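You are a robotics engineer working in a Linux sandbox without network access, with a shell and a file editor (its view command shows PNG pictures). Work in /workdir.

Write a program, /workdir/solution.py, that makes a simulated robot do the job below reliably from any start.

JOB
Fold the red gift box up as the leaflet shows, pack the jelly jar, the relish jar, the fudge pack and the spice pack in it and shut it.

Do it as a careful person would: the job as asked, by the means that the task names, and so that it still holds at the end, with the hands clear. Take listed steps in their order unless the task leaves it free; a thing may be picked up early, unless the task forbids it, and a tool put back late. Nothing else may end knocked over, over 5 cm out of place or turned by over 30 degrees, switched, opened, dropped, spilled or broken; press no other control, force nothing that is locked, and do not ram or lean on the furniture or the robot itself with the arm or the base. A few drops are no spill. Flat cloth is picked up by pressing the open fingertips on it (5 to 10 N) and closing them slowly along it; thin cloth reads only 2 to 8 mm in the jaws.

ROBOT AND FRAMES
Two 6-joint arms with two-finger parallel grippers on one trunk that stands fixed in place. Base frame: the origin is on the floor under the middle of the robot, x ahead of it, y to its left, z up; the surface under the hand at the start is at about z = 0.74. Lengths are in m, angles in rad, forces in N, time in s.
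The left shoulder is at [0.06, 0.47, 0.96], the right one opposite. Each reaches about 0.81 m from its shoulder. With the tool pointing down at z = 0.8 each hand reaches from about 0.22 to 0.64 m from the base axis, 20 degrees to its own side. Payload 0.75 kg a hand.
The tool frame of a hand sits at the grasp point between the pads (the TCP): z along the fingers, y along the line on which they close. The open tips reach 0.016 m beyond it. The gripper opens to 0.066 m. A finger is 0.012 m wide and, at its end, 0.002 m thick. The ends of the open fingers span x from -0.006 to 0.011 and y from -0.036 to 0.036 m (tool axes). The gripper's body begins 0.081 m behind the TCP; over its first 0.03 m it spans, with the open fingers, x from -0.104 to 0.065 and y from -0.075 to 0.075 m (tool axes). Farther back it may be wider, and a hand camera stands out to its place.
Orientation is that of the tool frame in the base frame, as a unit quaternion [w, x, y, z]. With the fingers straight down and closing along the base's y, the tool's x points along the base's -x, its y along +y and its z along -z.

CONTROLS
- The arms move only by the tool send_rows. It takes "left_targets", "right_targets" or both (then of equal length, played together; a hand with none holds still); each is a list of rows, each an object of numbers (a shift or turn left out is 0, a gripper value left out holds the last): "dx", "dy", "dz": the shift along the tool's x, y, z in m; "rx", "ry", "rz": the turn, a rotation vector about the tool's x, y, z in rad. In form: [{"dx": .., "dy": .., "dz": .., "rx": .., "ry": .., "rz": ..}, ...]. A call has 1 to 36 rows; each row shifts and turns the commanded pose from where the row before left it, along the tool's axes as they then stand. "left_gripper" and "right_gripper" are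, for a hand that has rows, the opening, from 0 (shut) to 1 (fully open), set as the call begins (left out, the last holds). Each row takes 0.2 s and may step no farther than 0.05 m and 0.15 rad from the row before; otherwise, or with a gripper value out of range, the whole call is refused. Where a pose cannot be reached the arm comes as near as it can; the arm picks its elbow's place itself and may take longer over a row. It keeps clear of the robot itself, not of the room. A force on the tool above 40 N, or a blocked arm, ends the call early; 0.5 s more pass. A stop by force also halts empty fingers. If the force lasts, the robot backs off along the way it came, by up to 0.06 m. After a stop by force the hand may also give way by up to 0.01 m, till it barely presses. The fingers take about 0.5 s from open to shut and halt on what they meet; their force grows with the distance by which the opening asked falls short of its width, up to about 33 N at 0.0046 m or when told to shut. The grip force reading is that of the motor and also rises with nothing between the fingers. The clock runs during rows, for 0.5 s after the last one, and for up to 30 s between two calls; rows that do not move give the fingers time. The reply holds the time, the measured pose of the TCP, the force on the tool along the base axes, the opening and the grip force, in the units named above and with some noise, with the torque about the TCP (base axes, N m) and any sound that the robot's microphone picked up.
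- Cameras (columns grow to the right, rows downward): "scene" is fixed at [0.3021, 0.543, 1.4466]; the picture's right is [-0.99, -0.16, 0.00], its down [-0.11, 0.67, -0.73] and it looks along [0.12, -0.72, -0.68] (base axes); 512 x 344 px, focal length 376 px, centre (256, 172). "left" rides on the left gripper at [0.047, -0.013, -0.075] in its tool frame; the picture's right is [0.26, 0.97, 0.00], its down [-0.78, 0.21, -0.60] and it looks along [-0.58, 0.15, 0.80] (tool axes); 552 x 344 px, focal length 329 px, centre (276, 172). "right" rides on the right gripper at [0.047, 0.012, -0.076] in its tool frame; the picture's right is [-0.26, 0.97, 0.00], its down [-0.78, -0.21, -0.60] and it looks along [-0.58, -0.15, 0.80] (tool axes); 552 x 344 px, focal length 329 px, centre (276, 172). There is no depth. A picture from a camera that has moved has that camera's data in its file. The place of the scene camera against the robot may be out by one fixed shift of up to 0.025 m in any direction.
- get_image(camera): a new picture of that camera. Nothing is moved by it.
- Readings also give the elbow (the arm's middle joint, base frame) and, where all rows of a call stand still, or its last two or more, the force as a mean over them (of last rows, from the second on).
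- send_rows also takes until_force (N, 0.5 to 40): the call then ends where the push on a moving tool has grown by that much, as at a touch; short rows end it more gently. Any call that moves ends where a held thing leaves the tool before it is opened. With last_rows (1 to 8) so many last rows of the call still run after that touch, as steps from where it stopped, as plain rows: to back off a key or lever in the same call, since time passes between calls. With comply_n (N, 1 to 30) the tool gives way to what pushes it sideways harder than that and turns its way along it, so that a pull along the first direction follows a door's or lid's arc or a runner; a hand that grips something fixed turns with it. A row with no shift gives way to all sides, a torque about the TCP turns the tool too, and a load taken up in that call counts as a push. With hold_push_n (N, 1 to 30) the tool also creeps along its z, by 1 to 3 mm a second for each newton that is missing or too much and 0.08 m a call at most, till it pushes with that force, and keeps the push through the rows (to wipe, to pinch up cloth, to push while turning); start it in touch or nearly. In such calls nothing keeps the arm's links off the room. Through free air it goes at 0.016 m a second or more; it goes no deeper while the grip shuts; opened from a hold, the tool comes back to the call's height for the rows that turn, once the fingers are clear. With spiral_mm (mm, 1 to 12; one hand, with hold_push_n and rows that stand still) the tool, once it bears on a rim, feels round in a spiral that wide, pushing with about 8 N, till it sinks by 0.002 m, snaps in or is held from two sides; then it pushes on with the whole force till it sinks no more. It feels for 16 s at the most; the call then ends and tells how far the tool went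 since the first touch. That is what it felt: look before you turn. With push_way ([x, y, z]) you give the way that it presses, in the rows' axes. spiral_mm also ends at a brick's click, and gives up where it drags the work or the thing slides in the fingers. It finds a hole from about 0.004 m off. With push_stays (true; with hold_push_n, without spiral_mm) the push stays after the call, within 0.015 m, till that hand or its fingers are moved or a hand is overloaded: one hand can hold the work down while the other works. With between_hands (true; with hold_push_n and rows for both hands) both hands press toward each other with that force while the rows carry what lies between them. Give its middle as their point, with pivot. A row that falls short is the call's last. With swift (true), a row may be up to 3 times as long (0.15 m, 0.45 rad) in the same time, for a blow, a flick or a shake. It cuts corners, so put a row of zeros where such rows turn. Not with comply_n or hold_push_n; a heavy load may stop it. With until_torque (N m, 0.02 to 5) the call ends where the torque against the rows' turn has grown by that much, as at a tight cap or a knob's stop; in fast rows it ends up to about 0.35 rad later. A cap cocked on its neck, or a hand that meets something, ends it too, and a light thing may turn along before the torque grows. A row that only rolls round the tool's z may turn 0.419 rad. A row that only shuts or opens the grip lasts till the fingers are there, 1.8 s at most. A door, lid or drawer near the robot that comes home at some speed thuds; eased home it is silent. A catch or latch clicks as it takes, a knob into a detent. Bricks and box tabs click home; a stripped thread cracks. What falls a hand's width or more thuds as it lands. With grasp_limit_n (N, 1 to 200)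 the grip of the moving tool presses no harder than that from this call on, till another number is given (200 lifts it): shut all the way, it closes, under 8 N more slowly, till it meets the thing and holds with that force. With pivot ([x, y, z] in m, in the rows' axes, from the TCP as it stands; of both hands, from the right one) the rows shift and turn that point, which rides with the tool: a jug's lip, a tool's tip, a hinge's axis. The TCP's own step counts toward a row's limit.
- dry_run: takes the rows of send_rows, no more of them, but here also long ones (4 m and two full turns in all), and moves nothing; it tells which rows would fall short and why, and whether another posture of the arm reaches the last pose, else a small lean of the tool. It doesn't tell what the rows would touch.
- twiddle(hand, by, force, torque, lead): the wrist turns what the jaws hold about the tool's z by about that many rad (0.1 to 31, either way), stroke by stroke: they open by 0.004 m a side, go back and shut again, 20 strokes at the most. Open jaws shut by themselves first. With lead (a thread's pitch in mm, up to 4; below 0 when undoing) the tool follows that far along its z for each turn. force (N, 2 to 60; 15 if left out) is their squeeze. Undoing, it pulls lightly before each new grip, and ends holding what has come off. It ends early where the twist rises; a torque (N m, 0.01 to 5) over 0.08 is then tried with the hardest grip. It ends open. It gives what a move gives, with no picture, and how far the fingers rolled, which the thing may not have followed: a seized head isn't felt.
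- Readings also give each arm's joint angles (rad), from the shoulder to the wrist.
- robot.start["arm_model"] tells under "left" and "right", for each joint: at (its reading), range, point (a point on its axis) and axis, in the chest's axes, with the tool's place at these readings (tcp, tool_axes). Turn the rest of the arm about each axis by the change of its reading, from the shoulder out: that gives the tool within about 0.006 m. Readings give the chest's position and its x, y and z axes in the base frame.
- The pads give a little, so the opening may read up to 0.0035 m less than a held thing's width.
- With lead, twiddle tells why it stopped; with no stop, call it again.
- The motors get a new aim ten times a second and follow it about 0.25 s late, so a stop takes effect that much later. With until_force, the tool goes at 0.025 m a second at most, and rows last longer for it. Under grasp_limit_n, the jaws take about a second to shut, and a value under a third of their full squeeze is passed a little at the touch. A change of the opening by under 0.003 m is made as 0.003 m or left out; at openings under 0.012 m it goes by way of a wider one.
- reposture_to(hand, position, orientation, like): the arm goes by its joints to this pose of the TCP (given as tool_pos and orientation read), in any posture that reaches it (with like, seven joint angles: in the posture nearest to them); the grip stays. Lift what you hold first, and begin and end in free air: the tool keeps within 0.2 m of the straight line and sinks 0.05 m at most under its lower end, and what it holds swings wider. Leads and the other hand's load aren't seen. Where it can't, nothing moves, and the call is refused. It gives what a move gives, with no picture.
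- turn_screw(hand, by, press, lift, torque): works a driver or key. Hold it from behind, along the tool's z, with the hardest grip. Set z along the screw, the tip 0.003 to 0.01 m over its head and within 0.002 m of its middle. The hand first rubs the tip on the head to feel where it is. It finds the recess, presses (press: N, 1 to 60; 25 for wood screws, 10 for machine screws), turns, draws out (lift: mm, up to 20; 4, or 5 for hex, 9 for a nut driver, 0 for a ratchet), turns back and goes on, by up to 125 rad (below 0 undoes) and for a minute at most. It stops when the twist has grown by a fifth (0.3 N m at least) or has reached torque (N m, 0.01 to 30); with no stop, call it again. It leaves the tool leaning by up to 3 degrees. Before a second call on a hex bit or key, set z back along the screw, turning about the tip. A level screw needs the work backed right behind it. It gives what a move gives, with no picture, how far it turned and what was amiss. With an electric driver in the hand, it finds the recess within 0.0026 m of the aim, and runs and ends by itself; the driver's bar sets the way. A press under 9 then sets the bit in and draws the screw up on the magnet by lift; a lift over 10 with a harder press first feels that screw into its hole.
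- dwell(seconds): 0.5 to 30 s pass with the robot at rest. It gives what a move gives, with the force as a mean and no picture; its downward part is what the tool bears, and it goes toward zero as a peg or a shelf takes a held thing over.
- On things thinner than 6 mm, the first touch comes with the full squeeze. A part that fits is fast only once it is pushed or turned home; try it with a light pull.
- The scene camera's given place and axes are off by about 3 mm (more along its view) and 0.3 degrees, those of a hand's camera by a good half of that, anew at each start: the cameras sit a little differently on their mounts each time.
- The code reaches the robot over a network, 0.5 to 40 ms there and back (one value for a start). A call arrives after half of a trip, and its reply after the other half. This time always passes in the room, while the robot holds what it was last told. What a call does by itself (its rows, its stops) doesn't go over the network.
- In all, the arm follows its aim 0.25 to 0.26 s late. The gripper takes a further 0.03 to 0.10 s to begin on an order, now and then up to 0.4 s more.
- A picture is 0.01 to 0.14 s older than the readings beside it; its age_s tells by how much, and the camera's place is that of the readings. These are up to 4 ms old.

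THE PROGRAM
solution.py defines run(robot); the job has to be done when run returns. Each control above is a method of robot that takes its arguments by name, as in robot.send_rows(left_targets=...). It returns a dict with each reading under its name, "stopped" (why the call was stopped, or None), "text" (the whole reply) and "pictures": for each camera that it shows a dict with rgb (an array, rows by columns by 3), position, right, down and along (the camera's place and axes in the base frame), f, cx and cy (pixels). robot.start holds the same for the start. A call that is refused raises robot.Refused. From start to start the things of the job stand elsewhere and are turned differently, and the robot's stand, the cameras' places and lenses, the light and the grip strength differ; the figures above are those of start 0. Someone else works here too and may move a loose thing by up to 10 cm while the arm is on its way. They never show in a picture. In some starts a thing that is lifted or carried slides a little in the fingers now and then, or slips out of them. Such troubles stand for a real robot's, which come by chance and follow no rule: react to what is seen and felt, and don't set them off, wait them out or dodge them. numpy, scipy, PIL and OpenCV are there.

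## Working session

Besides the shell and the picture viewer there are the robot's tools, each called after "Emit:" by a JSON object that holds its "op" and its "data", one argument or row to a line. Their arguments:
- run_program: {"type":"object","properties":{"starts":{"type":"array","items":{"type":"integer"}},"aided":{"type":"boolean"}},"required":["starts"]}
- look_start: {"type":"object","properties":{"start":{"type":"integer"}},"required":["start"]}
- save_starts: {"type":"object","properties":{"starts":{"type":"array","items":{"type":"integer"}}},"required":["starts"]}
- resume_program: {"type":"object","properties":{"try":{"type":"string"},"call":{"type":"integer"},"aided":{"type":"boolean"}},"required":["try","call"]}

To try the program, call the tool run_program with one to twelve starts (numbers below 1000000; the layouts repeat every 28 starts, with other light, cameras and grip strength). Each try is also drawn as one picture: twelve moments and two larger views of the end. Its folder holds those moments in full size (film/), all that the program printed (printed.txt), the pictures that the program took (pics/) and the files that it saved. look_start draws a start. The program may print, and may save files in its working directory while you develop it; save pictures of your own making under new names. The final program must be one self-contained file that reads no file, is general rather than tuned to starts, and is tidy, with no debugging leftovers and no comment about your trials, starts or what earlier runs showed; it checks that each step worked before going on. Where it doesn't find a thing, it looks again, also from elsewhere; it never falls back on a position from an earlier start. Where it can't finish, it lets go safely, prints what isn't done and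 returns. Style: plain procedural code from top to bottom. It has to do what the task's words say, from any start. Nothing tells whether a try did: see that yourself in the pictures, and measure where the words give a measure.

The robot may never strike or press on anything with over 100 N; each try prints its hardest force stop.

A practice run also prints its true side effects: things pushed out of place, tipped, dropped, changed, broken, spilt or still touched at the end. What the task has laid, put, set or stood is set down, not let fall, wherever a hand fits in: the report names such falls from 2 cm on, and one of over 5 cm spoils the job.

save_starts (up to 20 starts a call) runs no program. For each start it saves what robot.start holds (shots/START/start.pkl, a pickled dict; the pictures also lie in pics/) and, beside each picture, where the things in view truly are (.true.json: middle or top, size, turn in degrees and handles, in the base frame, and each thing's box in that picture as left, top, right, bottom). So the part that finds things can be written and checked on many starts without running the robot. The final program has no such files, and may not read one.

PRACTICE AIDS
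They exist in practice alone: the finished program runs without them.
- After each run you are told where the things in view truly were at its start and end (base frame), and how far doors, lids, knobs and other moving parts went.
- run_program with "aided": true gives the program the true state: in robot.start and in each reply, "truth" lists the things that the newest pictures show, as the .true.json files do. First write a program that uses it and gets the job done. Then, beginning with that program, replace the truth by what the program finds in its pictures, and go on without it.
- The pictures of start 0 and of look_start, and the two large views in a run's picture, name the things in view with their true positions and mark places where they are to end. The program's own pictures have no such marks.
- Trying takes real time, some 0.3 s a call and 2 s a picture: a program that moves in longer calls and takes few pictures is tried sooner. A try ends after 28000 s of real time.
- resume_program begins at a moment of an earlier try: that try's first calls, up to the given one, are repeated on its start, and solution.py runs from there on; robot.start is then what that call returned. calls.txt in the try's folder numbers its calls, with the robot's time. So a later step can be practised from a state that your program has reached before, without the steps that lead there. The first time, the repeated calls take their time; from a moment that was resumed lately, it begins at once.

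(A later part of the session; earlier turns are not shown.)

Emit:
{"op": "run_program", "data": {
  "starts": [84,85,86,87,88,89,90,91,92,93,94,95],
  "aided": true
}}

```text
start 84: the program ran to its end; ended at 336 s after 190 calls; force stops 0; side effects: gift box front is still touched; picture: runs/077_start84/film.png
truly, at the start (base frame, m): red gift box middle [0.337, -0.051, 0.741], turned -105.0 degrees; jelly jar middle [0.534, 0.168, 0.76], turned 33.0 degrees; red gift box inside top [0.341, -0.052, 0.743], turned -105.0 degrees; relish jar middle [0.53, -0.334, 0.76], turned 94.0 degrees; fudge pack middle [0.661, 0.149, 0.75], turned -149.0 degrees; spice pack middle [0.619, -0.318, 0.75], turned 56.0 degrees; red gift box right inner wall middle [0.285, -0.246, 0.741], turned to 0.0 degrees (shut 90.0, open 0.0); red gift box right wall top middle [0.294, -0.212, 0.741], turned to 0.0 degrees (shut 90.0, open 0.0); red gift box right outer wall middle [0.304, -0.178, 0.741], turned to 0.0 degrees (shut 90.0, open 0.0); red gift box right back ear middle [0.397, -0.195, 0.741], turned to 0.0 degrees (shut 90.0, open 0.0); red gift box right front ear middle [0.213, -0.146, 0.741], turned to -0.0 degrees (shut 90.0, open 0.0); red gift box right lid wing middle [0.495, -0.207, 0.741], turned to 0.0 degrees (shut 90.0, open 0.0); red gift box back wall middle [0.43, -0.075, 0.741], turned to -0.0 degrees (shut 90.0, open 0.0); red gift box lid middle [0.522, -0.1, 0.741], turned to -0.0 degrees (shut 90.0, open 0.0); red gift box front wall middle [0.244, -0.026, 0.741], turned to 0.0 degrees (shut 90.0, open 0.0); red gift box tuck flap middle [0.61, -0.123, 0.741], turned to -0.0 degrees (shut 90.0, open 0.0)
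truly, at the end (base frame, m): red gift box middle [0.421, 0.004, 0.742], turned -91.0 degrees; jelly jar middle [0.667, 0.242, 0.76], turned 46.0 degrees; red gift box inside top [0.425, 0.004, 0.743], turned -91.0 degrees; relish jar middle [0.53, -0.334, 0.76], turned 94.0 degrees; fudge pack middle [0.59, 0.24, 0.75], turned -153.0 degrees; spice pack middle [0.619, -0.318, 0.75], turned 56.0 degrees; red gift box front wall middle [0.356, 0.005, 0.774], turned to 88.5 degrees (shut 90.0, open 0.0); red gift box right front ear middle [0.357, -0.118, 0.773], turned to 6.9 degrees (shut 90.0, open 0.0); red gift box right outer wall middle [0.418, -0.127, 0.742], turned to 0.0 degrees (shut 90.0, open 0.0); red gift box left lid wing middle [0.526, 0.113, 0.864], turned to 0.1 degrees (shut 90.0, open 0.0); red gift box right wall top middle [0.418, -0.163, 0.742], turned to -0.1 degrees (shut 90.0, open 0.0); red gift box left front ear middle [0.387, 0.098, 0.773], turned to 92.1 degrees (shut 90.0, open 0.0); red gift box left back ear middle [0.469, 0.1, 0.78], turned to 86.7 degrees (shut 90.0, open 0.0); red gift box left wall top middle [0.424, 0.171, 0.742], turned to -0.1 degrees (shut 90.0, open 0.0); red gift box left inner wall middle [0.425, 0.206, 0.742], turned to 0.1 degrees (shut 90.0, open 0.0); red gift box left outer wall middle [0.423, 0.135, 0.742], turned to 0.1 degrees (shut 90.0, open 0.0)
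truly, parts that move: red gift box right inner wall turns from 90 (shut) to 0 (open) degrees: 0 at the start, 0 to 2.7 on the way, 0.1 at the end; red gift box right wall top turns from 90 (shut) to 0 (open) degrees: 0 at the start, -0.2 to 1.6 on the way, -0.1 at the end; red gift box right outer wall turns from 90 (shut) to 0 (open) degrees: 0 at the start, -5.9 to 1.2 on the way, 0 at the end; red gift box right back ear turns from 90 (shut) to 0 (open) degrees: 0 at the start, -8.5 to 0.1 on the way, -1 at the end; red gift box right front ear turns from 90 (shut) to 0 (open) degrees: -0 at the start, -31 to 124 on the way, 6.9 at the end; red gift box right lid wing turns from 90 (shut) to 0 (open) degrees: 0 at the start, 0 to 0.2 on the way, 0.2 at the end; red gift box back wall turns from 90 (shut) to 0 (open) degrees: -0 at the start, -0 to 140.1 on the way, 72.3 at the end; red gift box lid turns from 90 (shut) to 0 (open) degrees: -0 at the start, -0 to -0 on the way, -0 at the end
(*a, **k)
                                                                                              ~^^^^^^^^^
  File "solution.py", line 1178, in fold_ears
    ends = ['back'] * (box['angles'][hand + ' back ear'] < 55) + ['front'] * (not front_ear_is_in(views[1]))
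           ~~~~~~~~~^~~~~~~~~~~~~~~~~~~~~~~~~~~~~~~~~~~~~~~~~~
TypeError: can't multiply sequence by non-int of type 'numpy.bool'

start 85: the program ran to its end; ended at 351 s after 196 calls; force stops 0; side effects: gift box front is still touched; picture: runs/077_start85/film.png
truly, at the start (base frame, m): red gift box middle [0.314, 0.014, 0.741], turned -66.0 degrees; jelly jar middle [0.642, 0.187, 0.76], turned 97.0 degrees; red gift box inside top [0.317, 0.016, 0.743], turned -66.0 degrees; relish jar middle [0.422, -0.269, 0.76], turned -130.0 degrees; fudge pack middle [0.393, 0.317, 0.75], turned -166.0 degrees; spice pack middle [0.576, -0.092, 0.75], turned -80.0 degrees; red gift box right front ear middle [0.277, -0.138, 0.741], turned to -0.0 degrees (shut 90.0, open 0.0); red gift box right outer wall middle [0.367, -0.106, 0.741], turned to 0.0 degrees (shut 90.0, open 0.0); red gift box right wall top middle [0.382, -0.138, 0.741], turned to 0.0 degrees (shut 90.0, open 0.0); red gift box right inner wall middle [0.396, -0.171, 0.741], turned to 0.0 degrees (shut 90.0, open 0.0); red gift box right back ear middle [0.451, -0.06, 0.741], turned to 0.0 degrees (shut 90.0, open 0.0); red gift box front wall middle [0.226, -0.025, 0.741], turned to 0.0 degrees (shut 90.0, open 0.0); red gift box left back ear middle [0.35, 0.166, 0.741], turned to 0.0 degrees (shut 90.0, open 0.0); red gift box left outer wall middle [0.261, 0.134, 0.741], turned to 0.0 degrees (shut 90.0, open 0.0); red gift box left wall top middle [0.246, 0.166, 0.741], turned to 0.0 degrees (shut 90.0, open 0.0); red gift box left inner wall middle [0.232, 0.199, 0.741], turned to 0.0 degrees (shut 90.0, open 0.0)
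truly, at the end (base frame, m): red gift box middle [0.416, 0.002, 0.742], turned -92.0 degrees; red gift box inside top [0.42, 0.002, 0.743], turned -92.0 degrees; relish jar middle [0.617, -0.197, 0.76], turned -133.0 degrees; fudge pack middle [0.504, 0.352, 0.75], turned -171.0 degrees; spice pack middle [0.588, -0.268, 0.75], turned -5.0 degrees; red gift box right front ear middle [0.349, -0.119, 0.773], turned to 7.0 degrees (shut 90.0, open 0.0); red gift box front wall middle [0.35, 0.004, 0.774], turned to 87.9 degrees (shut 90.0, open 0.0); red gift box right outer wall middle [0.411, -0.129, 0.742], turned to 0.5 degrees (shut 90.0, open 0.0); red gift box left lid wing middle [0.523, 0.109, 0.864], turned to 0.2 degrees (shut 90.0, open 0.0); red gift box right wall top middle [0.409, -0.165, 0.742], turned to -0.0 degrees (shut 90.0, open 0.0); red gift box left front ear middle [0.383, 0.097, 0.774], turned to 92.8 degrees (shut 90.0, open 0.0); red gift box left back ear middle [0.466, 0.097, 0.78], turned to 86.4 degrees (shut 90.0, open 0.0); red gift box left wall top middle [0.422, 0.169, 0.742], turned to -0.1 degrees (shut 90.0, open 0.0); red gift box left inner wall middle [0.423, 0.204, 0.742], turned to 0.1 degrees (shut 90.0, open 0.0); red gift box left outer wall middle [0.42, 0.133, 0.742], turned to 0.0 degrees (shut 90.0, open 0.0); red gift box back wall middle [0.49, -0.001, 0.773], turned to 71.9 degrees (shut 90.0, open 0.0)
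truly, parts that move: red gift box right front ear turns from 90 (shut) to 0 (open) degrees: -0 at the start, -31 to 122.4 on the way, 7 at the end; red gift box right outer wall turns from 90 (shut) to 0 (open) degrees: 0 at the start, -5 to 1.5 on the way, 0.5 at the end; red gift box right wall top turns from 90 (shut) to 0 (open) degrees: 0 at the start, -0.2 to 1.5 on the way, -0 at the end; red gift box right inner wall turns from 90 (shut) to 0 (open) degrees: 0 at the start, 0 to 2.4 on the way, 0.1 at the end; red gift box right back ear turns from 90 (shut) to 0 (open) degrees: 0 at the start, -8.8 to 0.1 on the way, -1 at the end; red gift box front wall turns from 90 (shut) to 0 (open) degrees: 0 at the start, 0 to 88.3 on the way, 87.9 at the end; red gift box left back ear turns from 90 (shut) to 0 (open) degrees: 0 at the start, -27.2 to 145.1 on the way, 86.4 at the end; red gift box left outer wall turns from 90 (shut) to 0 (open) degrees: 0 at the start, -5.2 to 0.9 on the way, 0 at the end
(*a, **k)
                                                                                              ~^^^^^^^^^
  File "solution.py", line 1178, in fold_ears
    ends = ['back'] * (box['angles'][hand + ' back ear'] < 55) + ['front'] * (not front_ear_is_in(views[1]))
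           ~~~~~~~~~^~~~~~~~~~~~~~~~~~~~~~~~~~~~~~~~~~~~~~~~~~
TypeError: can't multiply sequence by non-int of type 'numpy.bool'

start 86: the program ran to its end; ended at 361 s after 206 calls; force stops 0; side effects: gift box front is still touched; picture: runs/077_start86/film.png
truly, at the start (base frame, m): red gift box middle [0.343, -0.144, 0.741], turned -112.0 degrees; jelly jar middle [0.469, 0.103, 0.76], turned 49.0 degrees; red gift box inside top [0.347, -0.145, 0.743], turned -112.0 degrees; relish jar middle [0.433, -0.344, 0.76], turned -154.0 degrees; fudge pack middle [0.409, 0.249, 0.75], turned -97.0 degrees; spice pack middle [0.668, -0.338, 0.75], turned 107.0 degrees; red gift box right back ear middle [0.386, -0.294, 0.741], turned to 0.0 degrees (shut 90.0, open 0.0); red gift box right lid wing middle [0.48, -0.319, 0.741], turned to 0.0 degrees (shut 90.0, open 0.0); red gift box right outer wall middle [0.294, -0.265, 0.741], turned to 0.0 degrees (shut 90.0, open 0.0); red gift box right wall top middle [0.281, -0.299, 0.741], turned to 0.0 degrees (shut 90.0, open 0.0); red gift box lid middle [0.521, -0.215, 0.741], turned to -0.0 degrees (shut 90.0, open 0.0); red gift box back wall middle [0.433, -0.18, 0.741], turned to -0.0 degrees (shut 90.0, open 0.0); red gift box right inner wall middle [0.268, -0.331, 0.741], turned to 0.0 degrees (shut 90.0, open 0.0); red gift box left front ear middle [0.301, 0.006, 0.741], turned to -0.0 degrees (shut 90.0, open 0.0); red gift box left inner wall middle [0.419, 0.044, 0.741], turned to 0.0 degrees (shut 90.0, open 0.0); red gift box left wall top middle [0.406, 0.011, 0.741], turned to 0.0 degrees (shut 90.0, open 0.0)
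truly, at the end (base frame, m): red gift box middle [0.421, 0.01, 0.742], turned -92.0 degrees; jelly jar middle [0.602, 0.247, 0.76], turned 74.0 degrees; red gift box inside top [0.425, 0.01, 0.743], turned -92.0 degrees; relish jar middle [0.554, -0.358, 0.76], turned -160.0 degrees; fudge pack middle [0.506, 0.356, 0.75], turned -170.0 degrees; spice pack middle [0.668, -0.338, 0.75], turned 107.0 degrees; red gift box front wall middle [0.356, 0.012, 0.774], turned to 87.9 degrees (shut 90.0, open 0.0); red gift box right front ear middle [0.355, -0.111, 0.773], turned to 6.9 degrees (shut 90.0, open 0.0); red gift box right outer wall middle [0.417, -0.121, 0.742], turned to 0.4 degrees (shut 90.0, open 0.0); red gift box left lid wing middle [0.529, 0.118, 0.864], turned to 0.2 degrees (shut 90.0, open 0.0); red gift box right wall top middle [0.415, -0.157, 0.742], turned to -0.1 degrees (shut 90.0, open 0.0); red gift box left front ear middle [0.388, 0.105, 0.774], turned to 91.9 degrees (shut 90.0, open 0.0); red gift box left back ear middle [0.471, 0.105, 0.78], turned to 85.9 degrees (shut 90.0, open 0.0); red gift box left wall top middle [0.427, 0.177, 0.742], turned to -0.1 degrees (shut 90.0, open 0.0); red gift box left inner wall middle [0.428, 0.212, 0.742], turned to 0.1 degrees (shut 90.0, open 0.0); red gift box left outer wall middle [0.426, 0.141, 0.742], turned to 0.0 degrees (shut 90.0, open 0.0)
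truly, parts that move: red gift box right back ear turns from 90 (shut) to 0 (open) degrees: 0 at the start, -7.7 to 0.5 on the way, -1.1 at the end; red gift box right lid wing turns from 90 (shut) to 0 (open) degrees: 0 at the start, 0 to 0.2 on the way, 0.2 at the end; red gift box right outer wall turns from 90 (shut) to 0 (open) degrees: 0 at the start, -4.1 to 0.9 on the way, 0.4 at the end; red gift box right wall top turns from 90 (shut) to 0 (open) degrees: 0 at the start, -0.3 to 1.1 on the way, -0.1 at the end; red gift box lid turns from 90 (shut) to 0 (open) degrees: -0 at the start, -0 to -0 on the way, -0 at the end; red gift box back wall turns from 90 (shut) to 0 (open) degrees: -0 at the start, -0 to 139.7 on the way, 71.8 at the end; red gift box right inner wall turns from 90 (shut) to 0 (open) degrees: 0 at the start, 0 to 2 on the way, 0.1 at the end; red gift box left front ear turns from 90 (shut) to 0 (open) degrees: -0 at the start, -26.6 to 153.8 on the way, 91.9 at the end
(*a, **k)
                                                                                              ~^^^^^^^^^
  File "solution.py", line 1178, in fold_ears
    ends = ['back'] * (box['angles'][hand + ' back ear'] < 55) + ['front'] * (not front_ear_is_in(views[1]))
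           ~~~~~~~~~^~~~~~~~~~~~~~~~~~~~~~~~~~~~~~~~~~~~~~~~~~
TypeError: can't multiply sequence by non-int of type 'numpy.bool'

start 87: the program ran to its end; ended at 357 s after 203 calls; force stops 0; side effects: gift box front is still touched; picture: runs/077_start87/film.png
truly, at the start (base frame, m): red gift box middle [0.305, -0.045, 0.741], turned -96.0 degrees; jelly jar middle [0.422, 0.243, 0.76], turned 3.0 degrees; red gift box inside top [0.309, -0.046, 0.743], turned -96.0 degrees; relish jar middle [0.455, -0.271, 0.76], turned 12.0 degrees; fudge pack middle [0.574, 0.194, 0.75], turned 5.0 degrees; spice pack middle [0.546, -0.253, 0.75], turned -39.0 degrees; red gift box left inner wall middle [0.327, 0.156, 0.741], turned to 0.0 degrees (shut 90.0, open 0.0); red gift box left wall top middle [0.323, 0.121, 0.741], turned to 0.0 degrees (shut 90.0, open 0.0); red gift box left outer wall middle [0.319, 0.085, 0.741], turned to 0.0 degrees (shut 90.0, open 0.0); red gift box left back ear middle [0.413, 0.067, 0.741], turned to 0.0 degrees (shut 90.0, open 0.0); red gift box right back ear middle [0.386, -0.179, 0.741], turned to 0.0 degrees (shut 90.0, open 0.0); red gift box right wall top middle [0.287, -0.211, 0.741], turned to 0.0 degrees (shut 90.0, open 0.0); red gift box right outer wall middle [0.291, -0.176, 0.741], turned to 0.0 degrees (shut 90.0, open 0.0); red gift box right inner wall middle [0.283, -0.246, 0.741], turned to 0.0 degrees (shut 90.0, open 0.0); red gift box right lid wing middle [0.484, -0.177, 0.741], turned to 0.0 degrees (shut 90.0, open 0.0); red gift box left front ear middle [0.224, 0.088, 0.741], turned to -0.0 degrees (shut 90.0, open 0.0)
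truly, at the end (base frame, m): red gift box middle [0.423, 0.005, 0.742], turned -91.0 degrees; red gift box inside top [0.427, 0.005, 0.743], turned -91.0 degrees; relish jar middle [0.495, -0.339, 0.76], turned 2.0 degrees; fudge pack middle [0.594, 0.24, 0.75], turned 1.0 degrees; spice pack middle [0.589, -0.267, 0.75], turned -5.0 degrees; red gift box front wall middle [0.358, 0.006, 0.774], turned to 88.6 degrees (shut 90.0, open 0.0); red gift box right front ear middle [0.359, -0.117, 0.773], turned to 6.7 degrees (shut 90.0, open 0.0); red gift box right outer wall middle [0.421, -0.126, 0.742], turned to 0.2 degrees (shut 90.0, open 0.0); red gift box left lid wing middle [0.529, 0.115, 0.864], turned to 0.1 degrees (shut 90.0, open 0.0); red gift box right wall top middle [0.42, -0.162, 0.742], turned to -0.2 degrees (shut 90.0, open 0.0); red gift box left front ear middle [0.388, 0.099, 0.773], turned to 92.9 degrees (shut 90.0, open 0.0); red gift box left back ear middle [0.471, 0.101, 0.78], turned to 86.8 degrees (shut 90.0, open 0.0); red gift box left wall top middle [0.426, 0.172, 0.742], turned to -0.2 degrees (shut 90.0, open 0.0); red gift box left inner wall middle [0.426, 0.207, 0.742], turned to 0.1 degrees (shut 90.0, open 0.0); red gift box left outer wall middle [0.425, 0.136, 0.742], turned to 0.0 degrees (shut 90.0, open 0.0); red gift box back wall middle [0.497, 0.004, 0.773], turned to 71.7 degrees (shut 90.0, open 0.0)
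truly, parts that move: red gift box left inner wall turns from 90 (shut) to 0 (open) degrees: 0 at the start, 0 to 2.1 on the way, 0.1 at the end; red gift box left wall top turns from 90 (shut) to 0 (open) degrees: 0 at the start, -0.3 to 1.4 on the way, -0.2 at the end; red gift box left outer wall turns from 90 (shut) to 0 (open) degrees: 0 at the start, -4.2 to 0.9 on the way, 0 at the end; red gift box left back ear turns from 90 (shut) to 0 (open) degrees: 0 at the start, -28.3 to 145.7 on the way, 86.8 at the end; red gift box right back ear turns from 90 (shut) to 0 (open) degrees: 0 at the start, -8.1 to 0.1 on the way, -1.1 at the end; red gift box right wall top turns from 90 (shut) to 0 (open) degrees: 0 at the start, -0.2 to 1.5 on the way, -0.2 at the end; red gift box right outer wall turns from 90 (shut) to 0 (open) degrees: 0 at the start, -4.4 to 1.7 on the way, 0.2 at the end; red gift box right inner wall turns from 90 (shut) to 0 (open) degrees: 0 at the start, 0 to 2.3 on the way, 0.2 at the end
(*a, **k)
                                                                                              ~^^^^^^^^^
  File "solution.py", line 1178, in fold_ears
    ends = ['back'] * (box['angles'][hand + ' back ear'] < 55) + ['front'] * (not front_ear_is_in(views[1]))
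           ~~~~~~~~~^~~~~~~~~~~~~~~~~~~~~~~~~~~~~~~~~~~~~~~~~~
TypeError: can't multiply sequence by non-int of type 'numpy.bool'

start 88: the program ran to its end; ended at 340 s after 190 calls; force stops 0; side effects: gift box front is still touched; picture: runs/077_start88/film.png
truly, at the start (base frame, m): red gift box middle [0.252, -0.02, 0.741], turned -120.0 degrees; jelly jar middle [0.39, 0.263, 0.76], turned 112.0 degrees; red gift box inside top [0.256, -0.022, 0.743], turned -120.0 degrees; relish jar middle [0.524, -0.3, 0.76], turned -80.0 degrees; fudge pack middle [0.552, 0.02, 0.75], turned -60.0 degrees; spice pack middle [0.583, -0.193, 0.75], turned -73.0 degrees; red gift box left wall top middle [0.337, 0.124, 0.741], turned to 0.0 degrees (shut 90.0, open 0.0); red gift box left outer wall middle [0.318, 0.093, 0.741], turned to 0.0 degrees (shut 90.0, open 0.0); red gift box left inner wall middle [0.354, 0.154, 0.741], turned to 0.0 degrees (shut 90.0, open 0.0); red gift box left back ear middle [0.397, 0.039, 0.741], turned to 0.0 degrees (shut 90.0, open 0.0); red gift box left front ear middle [0.233, 0.135, 0.741], turned to -0.0 degrees (shut 90.0, open 0.0); red gift box right back ear middle [0.272, -0.175, 0.741], turned to 0.0 degrees (shut 90.0, open 0.0); red gift box right lid wing middle [0.362, -0.213, 0.741], turned to 0.0 degrees (shut 90.0, open 0.0); red gift box back wall middle [0.336, -0.069, 0.741], turned to -0.0 degrees (shut 90.0, open 0.0); red gift box lid middle [0.418, -0.117, 0.741], turned to -0.0 degrees (shut 90.0, open 0.0); red gift box right outer wall middle [0.186, -0.133, 0.741], turned to 0.0 degrees (shut 90.0, open 0.0)
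truly, at the end (base frame, m): red gift box middle [0.423, 0.008, 0.742], turned -92.0 degrees; jelly jar middle [0.495, 0.341, 0.76], turned 128.0 degrees; red gift box inside top [0.427, 0.007, 0.743], turned -92.0 degrees; relish jar middle [0.496, -0.34, 0.76], turned -84.0 degrees; spice pack middle [0.583, -0.193, 0.75], turned -73.0 degrees; red gift box front wall middle [0.357, 0.01, 0.774], turned to 87.7 degrees (shut 90.0, open 0.0); red gift box right front ear middle [0.356, -0.114, 0.773], turned to 7.0 degrees (shut 90.0, open 0.0); red gift box right outer wall middle [0.418, -0.123, 0.742], turned to 0.1 degrees (shut 90.0, open 0.0); red gift box left lid wing middle [0.533, 0.115, 0.863], turned to 0.1 degrees (shut 90.0, open 0.0); red gift box right wall top middle [0.417, -0.159, 0.742], turned to -0.1 degrees (shut 90.0, open 0.0); red gift box left front ear middle [0.39, 0.103, 0.774], turned to 91.4 degrees (shut 90.0, open 0.0); red gift box left back ear middle [0.473, 0.101, 0.78], turned to 90.1 degrees (shut 90.0, open 0.0); red gift box left wall top middle [0.429, 0.174, 0.742], turned to -0.1 degrees (shut 90.0, open 0.0); red gift box left inner wall middle [0.43, 0.21, 0.742], turned to 0.1 degrees (shut 90.0, open 0.0); red gift box left outer wall middle [0.427, 0.138, 0.742], turned to 0.0 degrees (shut 90.0, open 0.0); red gift box back wall middle [0.497, 0.005, 0.772], turned to 70.9 degrees (shut 90.0, open 0.0)
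truly, parts that move: red gift box left wall top turns from 90 (shut) to 0 (open) degrees: 0 at the start, -0.2 to 1.5 on the way, -0.1 at the end; red gift box left outer wall turns from 90 (shut) to 0 (open) degrees: 0 at the start, -4 to 1.1 on the way, 0 at the end; red gift box left inner wall turns from 90 (shut) to 0 (open) degrees: 0 at the start, 0 to 2 on the way, 0.1 at the end; red gift box left back ear turns from 90 (shut) to 0 (open) degrees: 0 at the start, -26.9 to 151.1 on the way, 90.1 at the end; red gift box left front ear turns from 90 (shut) to 0 (open) degrees: -0 at the start, -18.7 to 153.1 on the way, 91.4 at the end; red gift box right back ear turns from 90 (shut) to 0 (open) degrees: 0 at the start, -7.4 to 0.1 on the way, -1.2 at the end; red gift box right lid wing turns from 90 (shut) to 0 (open) degrees: 0 at the start, 0 to 0.3 on the way, 0.2 at the end; red gift box back wall turns from 90 (shut) to 0 (open) degrees: -0 at the start, -0 to 139.6 on the way, 70.9 at the end
(*a, **k)
                                                                                              ~^^^^^^^^^
  File "solution.py", line 1178, in fold_ears
    ends = ['back'] * (box['angles'][hand + ' back ear'] < 55) + ['front'] * (not front_ear_is_in(views[1]))
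           ~~~~~~~~~^~~~~~~~~~~~~~~~~~~~~~~~~~~~~~~~~~~~~~~~~~
TypeError: can't multiply sequence by non-int of type 'numpy.bool'

start 89: the program ran to its end; ended at 384 s after 222 calls; force stops 0; side effects: gift box front is still touched; picture: runs/077_start89/film.png
truly, at the start (base frame, m): red gift box middle [0.246, -0.046, 0.741], turned -88.0 degrees; jelly jar middle [0.417, 0.182, 0.76], turned 75.0 degrees; red gift box inside top [0.25, -0.046, 0.743], turned -88.0 degrees; relish jar middle [0.369, -0.316, 0.76], turned 7.0 degrees; fudge pack middle [0.49, 0.31, 0.75], turned -153.0 degrees; spice pack middle [0.448, -0.261, 0.75], turned -39.0 degrees; red gift box right lid wing middle [0.443, -0.15, 0.741], turned to 0.0 degrees (shut 90.0, open 0.0); red gift box right back ear middle [0.346, -0.166, 0.741], turned to 0.0 degrees (shut 90.0, open 0.0); red gift box right inner wall middle [0.255, -0.248, 0.741], turned to 0.0 degrees (shut 90.0, open 0.0); red gift box right wall top middle [0.253, -0.213, 0.741], turned to 0.0 degrees (shut 90.0, open 0.0); red gift box right outer wall middle [0.252, -0.177, 0.741], turned to 0.0 degrees (shut 90.0, open 0.0); red gift box left outer wall middle [0.241, 0.085, 0.741], turned to 0.0 degrees (shut 90.0, open 0.0); red gift box left back ear middle [0.336, 0.081, 0.741], turned to 0.0 degrees (shut 90.0, open 0.0); red gift box left wall top middle [0.24, 0.121, 0.741], turned to 0.0 degrees (shut 90.0, open 0.0); red gift box lid middle [0.438, -0.038, 0.741], turned to -0.0 degrees (shut 90.0, open 0.0); red gift box left inner wall middle [0.238, 0.156, 0.741], turned to 0.0 degrees (shut 90.0, open 0.0)
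truly, at the end (base frame, m): red gift box middle [0.424, -0.001, 0.742], turned -92.0 degrees; jelly jar middle [0.606, 0.307, 0.76], turned 99.0 degrees; red gift box inside top [0.428, -0.001, 0.743], turned -92.0 degrees; fudge pack middle [0.512, 0.344, 0.75], turned -171.0 degrees; spice pack middle [0.585, -0.32, 0.75], turned -9.0 degrees; red gift box front wall middle [0.359, 0.001, 0.774], turned to 87.7 degrees (shut 90.0, open 0.0); red gift box right front ear middle [0.359, -0.122, 0.773], turned to 7.1 degrees (shut 90.0, open 0.0); red gift box right outer wall middle [0.42, -0.132, 0.742], turned to 0.0 degrees (shut 90.0, open 0.0); red gift box left lid wing middle [0.533, 0.107, 0.863], turned to 0.1 degrees (shut 90.0, open 0.0); red gift box left front ear middle [0.391, 0.094, 0.774], turned to 91.4 degrees (shut 90.0, open 0.0); red gift box right wall top middle [0.419, -0.168, 0.742], turned to -0.1 degrees (shut 90.0, open 0.0); red gift box left back ear middle [0.474, 0.094, 0.78], turned to 87.5 degrees (shut 90.0, open 0.0); red gift box left wall top middle [0.429, 0.166, 0.742], turned to -0.1 degrees (shut 90.0, open 0.0); red gift box left inner wall middle [0.431, 0.201, 0.742], turned to 0.1 degrees (shut 90.0, open 0.0); red gift box left outer wall middle [0.428, 0.13, 0.742], turned to 0.0 degrees (shut 90.0, open 0.0); red gift box back wall middle [0.499, -0.003, 0.772], turned to 71.3 degrees (shut 90.0, open 0.0)
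truly, parts that move: red gift box right lid wing turns from 90 (shut) to 0 (open) degrees: 0 at the start, 0 to 0.3 on the way, 0.2 at the end; red gift box right back ear turns from 90 (shut) to 0 (open) degrees: 0 at the start, -7.4 to 0.1 on the way, -1.1 at the end; red gift box right inner wall turns from 90 (shut) to 0 (open) degrees: 0 at the start, 0 to 1.7 on the way, 0.1 at the end; red gift box right wall top turns from 90 (shut) to 0 (open) degrees: 0 at the start, -0.4 to 1 on the way, -0.1 at the end; red gift box right outer wall turns from 90 (shut) to 0 (open) degrees: 0 at the start, -3.6 to 0.8 on the way, 0 at the end; red gift box left outer wall turns from 90 (shut) to 0 (open) degrees: 0 at the start, -3.7 to 0.9 on the way, 0 at the end; red gift box left back ear turns from 90 (shut) to 0 (open) degrees: 0 at the start, -27.6 to 146.8 on the way, 87.5 at the end; red gift box left wall top turns from 90 (shut) to 0 (open) degrees: 0 at the start, -0.2 to 1.1 on the way, -0.1 at the end
(*a, **k)
                                                                                              ~^^^^^^^^^
  File "solution.py", line 1178, in fold_ears
    ends = ['back'] * (box['angles'][hand + ' back ear'] < 55) + ['front'] * (not front_ear_is_in(views[1]))
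           ~~~~~~~~~^~~~~~~~~~~~~~~~~~~~~~~~~~~~~~~~~~~~~~~~~~
TypeError: can't multiply sequence by non-int of type 'numpy.bool'

start 90: the program ran to its end; ended at 342 s after 190 calls; force stops 0; side effects: gift box front is still touched; picture: runs/077_start90/film.png
truly, at the start (base frame, m): red gift box middle [0.261, 0.029, 0.741], turned -84.0 degrees; jelly jar middle [0.406, 0.219, 0.76], turned 19.0 degrees; red gift box inside top [0.265, 0.029, 0.743], turned -84.0 degrees; relish jar middle [0.394, -0.228, 0.76], turned -144.0 degrees; fudge pack middle [0.581, 0.223, 0.75], turned -32.0 degrees; spice pack middle [0.478, -0.177, 0.75], turned 113.0 degrees; red gift box right wall top middle [0.278, -0.137, 0.741], turned to 0.0 degrees (shut 90.0, open 0.0); red gift box right back ear middle [0.368, -0.085, 0.741], turned to 0.0 degrees (shut 90.0, open 0.0); red gift box right outer wall middle [0.274, -0.102, 0.741], turned to 0.0 degrees (shut 90.0, open 0.0); red gift box right inner wall middle [0.281, -0.172, 0.741], turned to 0.0 degrees (shut 90.0, open 0.0); red gift box right lid wing middle [0.464, -0.063, 0.741], turned to 0.0 degrees (shut 90.0, open 0.0); red gift box left back ear middle [0.344, 0.161, 0.741], turned to 0.0 degrees (shut 90.0, open 0.0); red gift box right front ear middle [0.179, -0.103, 0.741], turned to -0.0 degrees (shut 90.0, open 0.0); red gift box left lid wing middle [0.442, 0.158, 0.741], turned to 0.0 degrees (shut 90.0, open 0.0); red gift box back wall middle [0.358, 0.038, 0.741], turned to -0.0 degrees (shut 90.0, open 0.0); red gift box left wall top middle [0.245, 0.195, 0.741], turned to 0.0 degrees (shut 90.0, open 0.0)
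truly, at the end (base frame, m): red gift box middle [0.418, 0.006, 0.742], turned -91.0 degrees; red gift box inside top [0.422, 0.006, 0.743], turned -91.0 degrees; relish jar middle [0.67, -0.252, 0.76], turned -140.0 degrees; fudge pack middle [0.581, 0.223, 0.75], turned -32.0 degrees; spice pack middle [0.589, -0.233, 0.75], turned 157.0 degrees; red gift box front wall middle [0.353, 0.007, 0.774], turned to 88.3 degrees (shut 90.0, open 0.0); red gift box right front ear middle [0.354, -0.117, 0.773], turned to 7.2 degrees (shut 90.0, open 0.0); red gift box right outer wall middle [0.416, -0.125, 0.742], turned to 0.1 degrees (shut 90.0, open 0.0); red gift box left lid wing middle [0.522, 0.115, 0.864], turned to 0.2 degrees (shut 90.0, open 0.0); red gift box right wall top middle [0.415, -0.161, 0.742], turned to -0.2 degrees (shut 90.0, open 0.0); red gift box left front ear middle [0.384, 0.1, 0.774], turned to 93.2 degrees (shut 90.0, open 0.0); red gift box left back ear middle [0.466, 0.101, 0.78], turned to 87.6 degrees (shut 90.0, open 0.0); red gift box left wall top middle [0.421, 0.173, 0.742], turned to -0.2 degrees (shut 90.0, open 0.0); red gift box left inner wall middle [0.422, 0.208, 0.742], turned to 0.1 degrees (shut 90.0, open 0.0); red gift box left outer wall middle [0.421, 0.137, 0.742], turned to 0.0 degrees (shut 90.0, open 0.0); red gift box back wall middle [0.492, 0.004, 0.773], turned to 72.7 degrees (shut 90.0, open 0.0)
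truly, parts that move: red gift box right wall top turns from 90 (shut) to 0 (open) degrees: 0 at the start, -0.3 to 1.8 on the way, -0.2 at the end; red gift box right back ear turns from 90 (shut) to 0 (open) degrees: 0 at the start, -8 to 0.1 on the way, -1 at the end; red gift box right outer wall turns from 90 (shut) to 0 (open) degrees: 0 at the start, -6.4 to 1.2 on the way, 0.1 at the end; red gift box right inner wall turns from 90 (shut) to 0 (open) degrees: 0 at the start, 0 to 3 on the way, 0.1 at the end; red gift box right lid wing turns from 90 (shut) to 0 (open) degrees: 0 at the start, 0 to 0.2 on the way, 0.1 at the end; red gift box left back ear turns from 90 (shut) to 0 (open) degrees: 0 at the start, -26.9 to 147.1 on the way, 87.6 at the end; red gift box right front ear turns from 90 (shut) to 0 (open) degrees: -0 at the start, -30.3 to 127 on the way, 7.2 at the end; red gift box left lid wing turns from 90 (shut) to 0 (open) degrees: 0 at the start, 0 to 0.3 on the way, 0.2 at the end
(*a, **k)
                                                                                              ~^^^^^^^^^
  File "solution.py", line 1178, in fold_ears
    ends = ['back'] * (box['angles'][hand + ' back ear'] < 55) + ['front'] * (not front_ear_is_in(views[1]))
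           ~~~~~~~~~^~~~~~~~~~~~~~~~~~~~~~~~~~~~~~~~~~~~~~~~~~
TypeError: can't multiply sequence by non-int of type 'numpy.bool'

start 91: the program ran to its end; ended at 380 s after 223 calls; force stops 0; side effects: gift box front is still touched; picture: runs/077_start91/film.png
truly, at the start (base frame, m): red gift box middle [0.279, 0.069, 0.741], turned -111.0 degrees; jelly jar middle [0.488, 0.238, 0.76], turned -173.0 degrees; red gift box inside top [0.283, 0.067, 0.743], turned -111.0 degrees; relish jar middle [0.524, -0.275, 0.76], turned 70.0 degrees; fudge pack middle [0.499, 0.313, 0.75], turned 53.0 degrees; spice pack middle [0.31, -0.254, 0.75], turned 51.0 degrees; red gift box left wall top middle [0.339, 0.225, 0.741], turned to 0.0 degrees (shut 90.0, open 0.0); red gift box left outer wall middle [0.326, 0.191, 0.741], turned to 0.0 degrees (shut 90.0, open 0.0); red gift box left inner wall middle [0.351, 0.258, 0.741], turned to 0.0 degrees (shut 90.0, open 0.0); red gift box left back ear middle [0.412, 0.15, 0.741], turned to 0.0 degrees (shut 90.0, open 0.0); red gift box left front ear middle [0.234, 0.218, 0.741], turned to -0.0 degrees (shut 90.0, open 0.0); red gift box right back ear middle [0.324, -0.081, 0.741], turned to 0.0 degrees (shut 90.0, open 0.0); red gift box back wall middle [0.369, 0.034, 0.741], turned to -0.0 degrees (shut 90.0, open 0.0); red gift box left lid wing middle [0.499, 0.104, 0.741], turned to 0.0 degrees (shut 90.0, open 0.0); red gift box right lid wing middle [0.419, -0.104, 0.741], turned to 0.0 degrees (shut 90.0, open 0.0); red gift box front wall middle [0.189, 0.103, 0.741], turned to 0.0 degrees (shut 90.0, open 0.0)
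truly, at the end (base frame, m): red gift box middle [0.413, 0.01, 0.742], turned -91.0 degrees; jelly jar middle [0.592, 0.316, 0.76], turned -144.0 degrees; red gift box inside top [0.417, 0.01, 0.743], turned -91.0 degrees; relish jar middle [0.594, -0.269, 0.76], turned 68.0 degrees; spice pack middle [0.634, -0.206, 0.75], turned 36.0 degrees; red gift box right front ear middle [0.349, -0.113, 0.773], turned to 7.0 degrees (shut 90.0, open 0.0); red gift box front wall middle [0.348, 0.011, 0.774], turned to 88.0 degrees (shut 90.0, open 0.0); red gift box right outer wall middle [0.41, -0.121, 0.742], turned to 0.4 degrees (shut 90.0, open 0.0); red gift box right wall top middle [0.409, -0.157, 0.742], turned to -0.0 degrees (shut 90.0, open 0.0); red gift box left lid wing middle [0.521, 0.119, 0.863], turned to 0.2 degrees (shut 90.0, open 0.0); red gift box left front ear middle [0.378, 0.104, 0.774], turned to 93.0 degrees (shut 90.0, open 0.0); red gift box left back ear middle [0.462, 0.104, 0.78], turned to 88.1 degrees (shut 90.0, open 0.0); red gift box left wall top middle [0.416, 0.176, 0.742], turned to -0.1 degrees (shut 90.0, open 0.0); red gift box left inner wall middle [0.417, 0.212, 0.742], turned to 0.1 degrees (shut 90.0, open 0.0); red gift box left outer wall middle [0.415, 0.141, 0.742], turned to 0.0 degrees (shut 90.0, open 0.0); red gift box back wall middle [0.487, 0.008, 0.772], turned to 70.8 degrees (shut 90.0, open 0.0)
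truly, parts that move: red gift box left wall top turns from 90 (shut) to 0 (open) degrees: 0 at the start, -0.3 to 1.2 on the way, -0.1 at the end; red gift box left outer wall turns from 90 (shut) to 0 (open) degrees: 0 at the start, -3.6 to 0.5 on the way, 0 at the end; red gift box left inner wall turns from 90 (shut) to 0 (open) degrees: 0 at the start, 0 to 1.6 on the way, 0.1 at the end; red gift box left back ear turns from 90 (shut) to 0 (open) degrees: 0 at the start, -26.8 to 147.9 on the way, 88.1 at the end; red gift box left front ear turns from 90 (shut) to 0 (open) degrees: -0 at the start, -23.7 to 156.2 on the way, 93 at the end; red gift box right back ear turns from 90 (shut) to 0 (open) degrees: 0 at the start, -6.4 to 0.1 on the way, -1.1 at the end; red gift box back wall turns from 90 (shut) to 0 (open) degrees: -0 at the start, -0 to 138.8 on the way, 70.8 at the end; red gift box left lid wing turns from 90 (shut) to 0 (open) degrees: 0 at the start, 0 to 0.2 on the way, 0.2 at the end
(*a, **k)
                                                                                              ~^^^^^^^^^
  File "solution.py", line 1178, in fold_ears
    ends = ['back'] * (box['angles'][hand + ' back ear'] < 55) + ['front'] * (not front_ear_is_in(views[1]))
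           ~~~~~~~~~^~~~~~~~~~~~~~~~~~~~~~~~~~~~~~~~~~~~~~~~~~
TypeError: can't multiply sequence by non-int of type 'numpy.bool'

start 92: the program ran to its end; ended at 378 s after 218 calls; force stops 0; side effects: gift box front is still touched; picture: runs/077_start92/film.png
truly, at the start (base frame, m): red gift box middle [0.313, 0.049, 0.741], turned -93.0 degrees; jelly jar middle [0.411, 0.368, 0.76], turned -17.0 degrees; red gift box inside top [0.317, 0.048, 0.743], turned -93.0 degrees; relish jar middle [0.425, -0.154, 0.76], turned 55.0 degrees; fudge pack middle [0.491, 0.259, 0.75], turned -37.0 degrees; spice pack middle [0.544, -0.162, 0.75], turned 83.0 degrees; red gift box right outer wall middle [0.305, -0.082, 0.741], turned to 0.0 degrees (shut 90.0, open 0.0); red gift box right back ear middle [0.401, -0.08, 0.741], turned to 0.0 degrees (shut 90.0, open 0.0); red gift box right wall top middle [0.303, -0.118, 0.741], turned to 0.0 degrees (shut 90.0, open 0.0); red gift box right inner wall middle [0.301, -0.153, 0.741], turned to 0.0 degrees (shut 90.0, open 0.0); red gift box back wall middle [0.41, 0.043, 0.741], turned to -0.0 degrees (shut 90.0, open 0.0); red gift box right front ear middle [0.211, -0.069, 0.741], turned to -0.0 degrees (shut 90.0, open 0.0); red gift box right lid wing middle [0.499, -0.074, 0.741], turned to 0.0 degrees (shut 90.0, open 0.0); red gift box front wall middle [0.217, 0.054, 0.741], turned to 0.0 degrees (shut 90.0, open 0.0); red gift box lid middle [0.504, 0.037, 0.741], turned to -0.0 degrees (shut 90.0, open 0.0); red gift box left outer wall middle [0.321, 0.179, 0.741], turned to 0.0 degrees (shut 90.0, open 0.0)
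truly, at the end (base frame, m): red gift box middle [0.422, 0.003, 0.742], turned -94.0 degrees; jelly jar middle [0.426, 0.429, 0.76], turned -7.0 degrees; red gift box inside top [0.426, 0.003, 0.743], turned -94.0 degrees; relish jar middle [0.665, -0.244, 0.76], turned 35.0 degrees; fudge pack middle [0.514, 0.365, 0.75], turned 12.0 degrees; spice pack middle [0.589, -0.242, 0.75], turned -2.0 degrees; red gift box right front ear middle [0.352, -0.116, 0.773], turned to 7.0 degrees (shut 90.0, open 0.0); red gift box front wall middle [0.357, 0.007, 0.774], turned to 88.2 degrees (shut 90.0, open 0.0); red gift box right outer wall middle [0.413, -0.128, 0.742], turned to 0.4 degrees (shut 90.0, open 0.0); red gift box left lid wing middle [0.531, 0.107, 0.864], turned to 0.2 degrees (shut 90.0, open 0.0); red gift box right wall top middle [0.411, -0.164, 0.742], turned to -0.0 degrees (shut 90.0, open 0.0); red gift box left front ear middle [0.391, 0.099, 0.774], turned to 92.2 degrees (shut 90.0, open 0.0); red gift box left back ear middle [0.474, 0.095, 0.78], turned to 88.7 degrees (shut 90.0, open 0.0); red gift box left wall top middle [0.432, 0.17, 0.742], turned to -0.1 degrees (shut 90.0, open 0.0); red gift box left inner wall middle [0.435, 0.205, 0.742], turned to 0.1 degrees (shut 90.0, open 0.0); red gift box left outer wall middle [0.43, 0.134, 0.742], turned to 0.1 degrees (shut 90.0, open 0.0)
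truly, parts that move: red gift box right outer wall turns from 90 (shut) to 0 (open) degrees: 0 at the start, -4.6 to 1.3 on the way, 0.4 at the end; red gift box right back ear turns from 90 (shut) to 0 (open) degrees: 0 at the start, -7.7 to 0.1 on the way, -1.1 at the end; red gift box right wall top turns from 90 (shut) to 0 (open) degrees: 0 at the start, -0.3 to 1.2 on the way, -0 at the end; red gift box right inner wall turns from 90 (shut) to 0 (open) degrees: 0 at the start, 0 to 2.2 on the way, 0.1 at the end; red gift box back wall turns from 90 (shut) to 0 (open) degrees: -0 at the start, -0 to 139.7 on the way, 72.4 at the end; red gift box right front ear turns from 90 (shut) to 0 (open) degrees: -0 at the start, -31.6 to 124.4 on the way, 7 at the end; red gift box right lid wing turns from 90 (shut) to 0 (open) degrees: 0 at the start, 0 to 0.1 on the way, 0.1 at the end; red gift box front wall turns from 90 (shut) to 0 (open) degrees: 0 at the start, 0 to 88.3 on the way, 88.2 at the end
(*a, **k)
                                                                                              ~^^^^^^^^^
  File "solution.py", line 1178, in fold_ears
    ends = ['back'] * (box['angles'][hand + ' back ear'] < 55) + ['front'] * (not front_ear_is_in(views[1]))
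           ~~~~~~~~~^~~~~~~~~~~~~~~~~~~~~~~~~~~~~~~~~~~~~~~~~~
TypeError: can't multiply sequence by non-int of type 'numpy.bool'

start 93: the program ran to its end; ended at 345 s after 190 calls; force stops 0; side effects: gift box front is still touched; picture: runs/077_start93/film.png
truly, at the start (base frame, m): red gift box middle [0.284, -0.11, 0.741], turned -80.0 degrees; jelly jar middle [0.449, 0.123, 0.76], turned -37.0 degrees; red gift box inside top [0.288, -0.109, 0.743], turned -80.0 degrees; relish jar middle [0.448, -0.349, 0.76], turned 70.0 degrees; fudge pack middle [0.6, 0.103, 0.75], turned 131.0 degrees; spice pack middle [0.56, -0.355, 0.75], turned 168.0 degrees; red gift box left back ear middle [0.357, 0.028, 0.741], turned to 0.0 degrees (shut 90.0, open 0.0); red gift box right inner wall middle [0.319, -0.309, 0.741], turned to 0.0 degrees (shut 90.0, open 0.0); red gift box left outer wall middle [0.261, 0.019, 0.741], turned to 0.0 degrees (shut 90.0, open 0.0); red gift box left wall top middle [0.255, 0.055, 0.741], turned to 0.0 degrees (shut 90.0, open 0.0); red gift box left lid wing middle [0.455, 0.033, 0.741], turned to 0.0 degrees (shut 90.0, open 0.0); red gift box left inner wall middle [0.249, 0.089, 0.741], turned to 0.0 degrees (shut 90.0, open 0.0); red gift box back wall middle [0.379, -0.093, 0.741], turned to -0.0 degrees (shut 90.0, open 0.0); red gift box lid middle [0.473, -0.077, 0.741], turned to -0.0 degrees (shut 90.0, open 0.0); red gift box right lid wing middle [0.493, -0.186, 0.741], turned to 0.0 degrees (shut 90.0, open 0.0); red gift box left front ear middle [0.169, -0.004, 0.741], turned to -0.0 degrees (shut 90.0, open 0.0)
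truly, at the end (base frame, m): red gift box middle [0.41, -0.003, 0.742], turned -93.0 degrees; jelly jar middle [0.662, 0.233, 0.76], turned -16.0 degrees; red gift box inside top [0.414, -0.004, 0.743], turned -93.0 degrees; relish jar middle [0.49, -0.388, 0.76], turned 63.0 degrees; fudge pack middle [0.585, 0.232, 0.75], turned -179.0 degrees; spice pack middle [0.56, -0.355, 0.75], turned 168.0 degrees; red gift box front wall middle [0.346, 0.001, 0.774], turned to 88.8 degrees (shut 90.0, open 0.0); red gift box right front ear middle [0.342, -0.123, 0.773], turned to 7.0 degrees (shut 90.0, open 0.0); red gift box right outer wall middle [0.402, -0.134, 0.742], turned to 0.0 degrees (shut 90.0, open 0.0); red gift box left lid wing middle [0.522, 0.101, 0.863], turned to 0.2 degrees (shut 90.0, open 0.0); red gift box right wall top middle [0.4, -0.17, 0.742], turned to 0.0 degrees (shut 90.0, open 0.0); red gift box left front ear middle [0.38, 0.093, 0.773], turned to 91.5 degrees (shut 90.0, open 0.0); red gift box left back ear middle [0.462, 0.088, 0.78], turned to 90.5 degrees (shut 90.0, open 0.0); red gift box left wall top middle [0.42, 0.163, 0.742], turned to -0.1 degrees (shut 90.0, open 0.0); red gift box left inner wall middle [0.422, 0.198, 0.742], turned to 0.1 degrees (shut 90.0, open 0.0); red gift box left outer wall middle [0.418, 0.127, 0.742], turned to 0.0 degrees (shut 90.0, open 0.0)
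truly, parts that move: red gift box left back ear turns from 90 (shut) to 0 (open) degrees: 0 at the start, -27.5 to 151.8 on the way, 90.5 at the end; red gift box right inner wall turns from 90 (shut) to 0 (open) degrees: 0 at the start, 0 to 2.7 on the way, 0 at the end; red gift box left outer wall turns from 90 (shut) to 0 (open) degrees: 0 at the start, -5.2 to 1.5 on the way, 0 at the end; red gift box left wall top turns from 90 (shut) to 0 (open) degrees: 0 at the start, -0.2 to 2 on the way, -0.1 at the end; red gift box left lid wing turns from 90 (shut) to 0 (open) degrees: 0 at the start, 0 to 0.2 on the way, 0.2 at the end; red gift box left inner wall turns from 90 (shut) to 0 (open) degrees: 0 at the start, 0 to 2.8 on the way, 0.1 at the end; red gift box back wall turns from 90 (shut) to 0 (open) degrees: -0 at the start, -0 to 139.7 on the way, 71.4 at the end; red gift box lid turns from 90 (shut) to 0 (open) degrees: -0 at the start, -0 to 0.1 on the way, -0 at the end
(*a, **k)
                                                                                              ~^^^^^^^^^
  File "solution.py", line 1178, in fold_ears
    ends = ['back'] * (box['angles'][hand + ' back ear'] < 55) + ['front'] * (not front_ear_is_in(views[1]))
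           ~~~~~~~~~^~~~~~~~~~~~~~~~~~~~~~~~~~~~~~~~~~~~~~~~~~
TypeError: can't multiply sequence by non-int of type 'numpy.bool'

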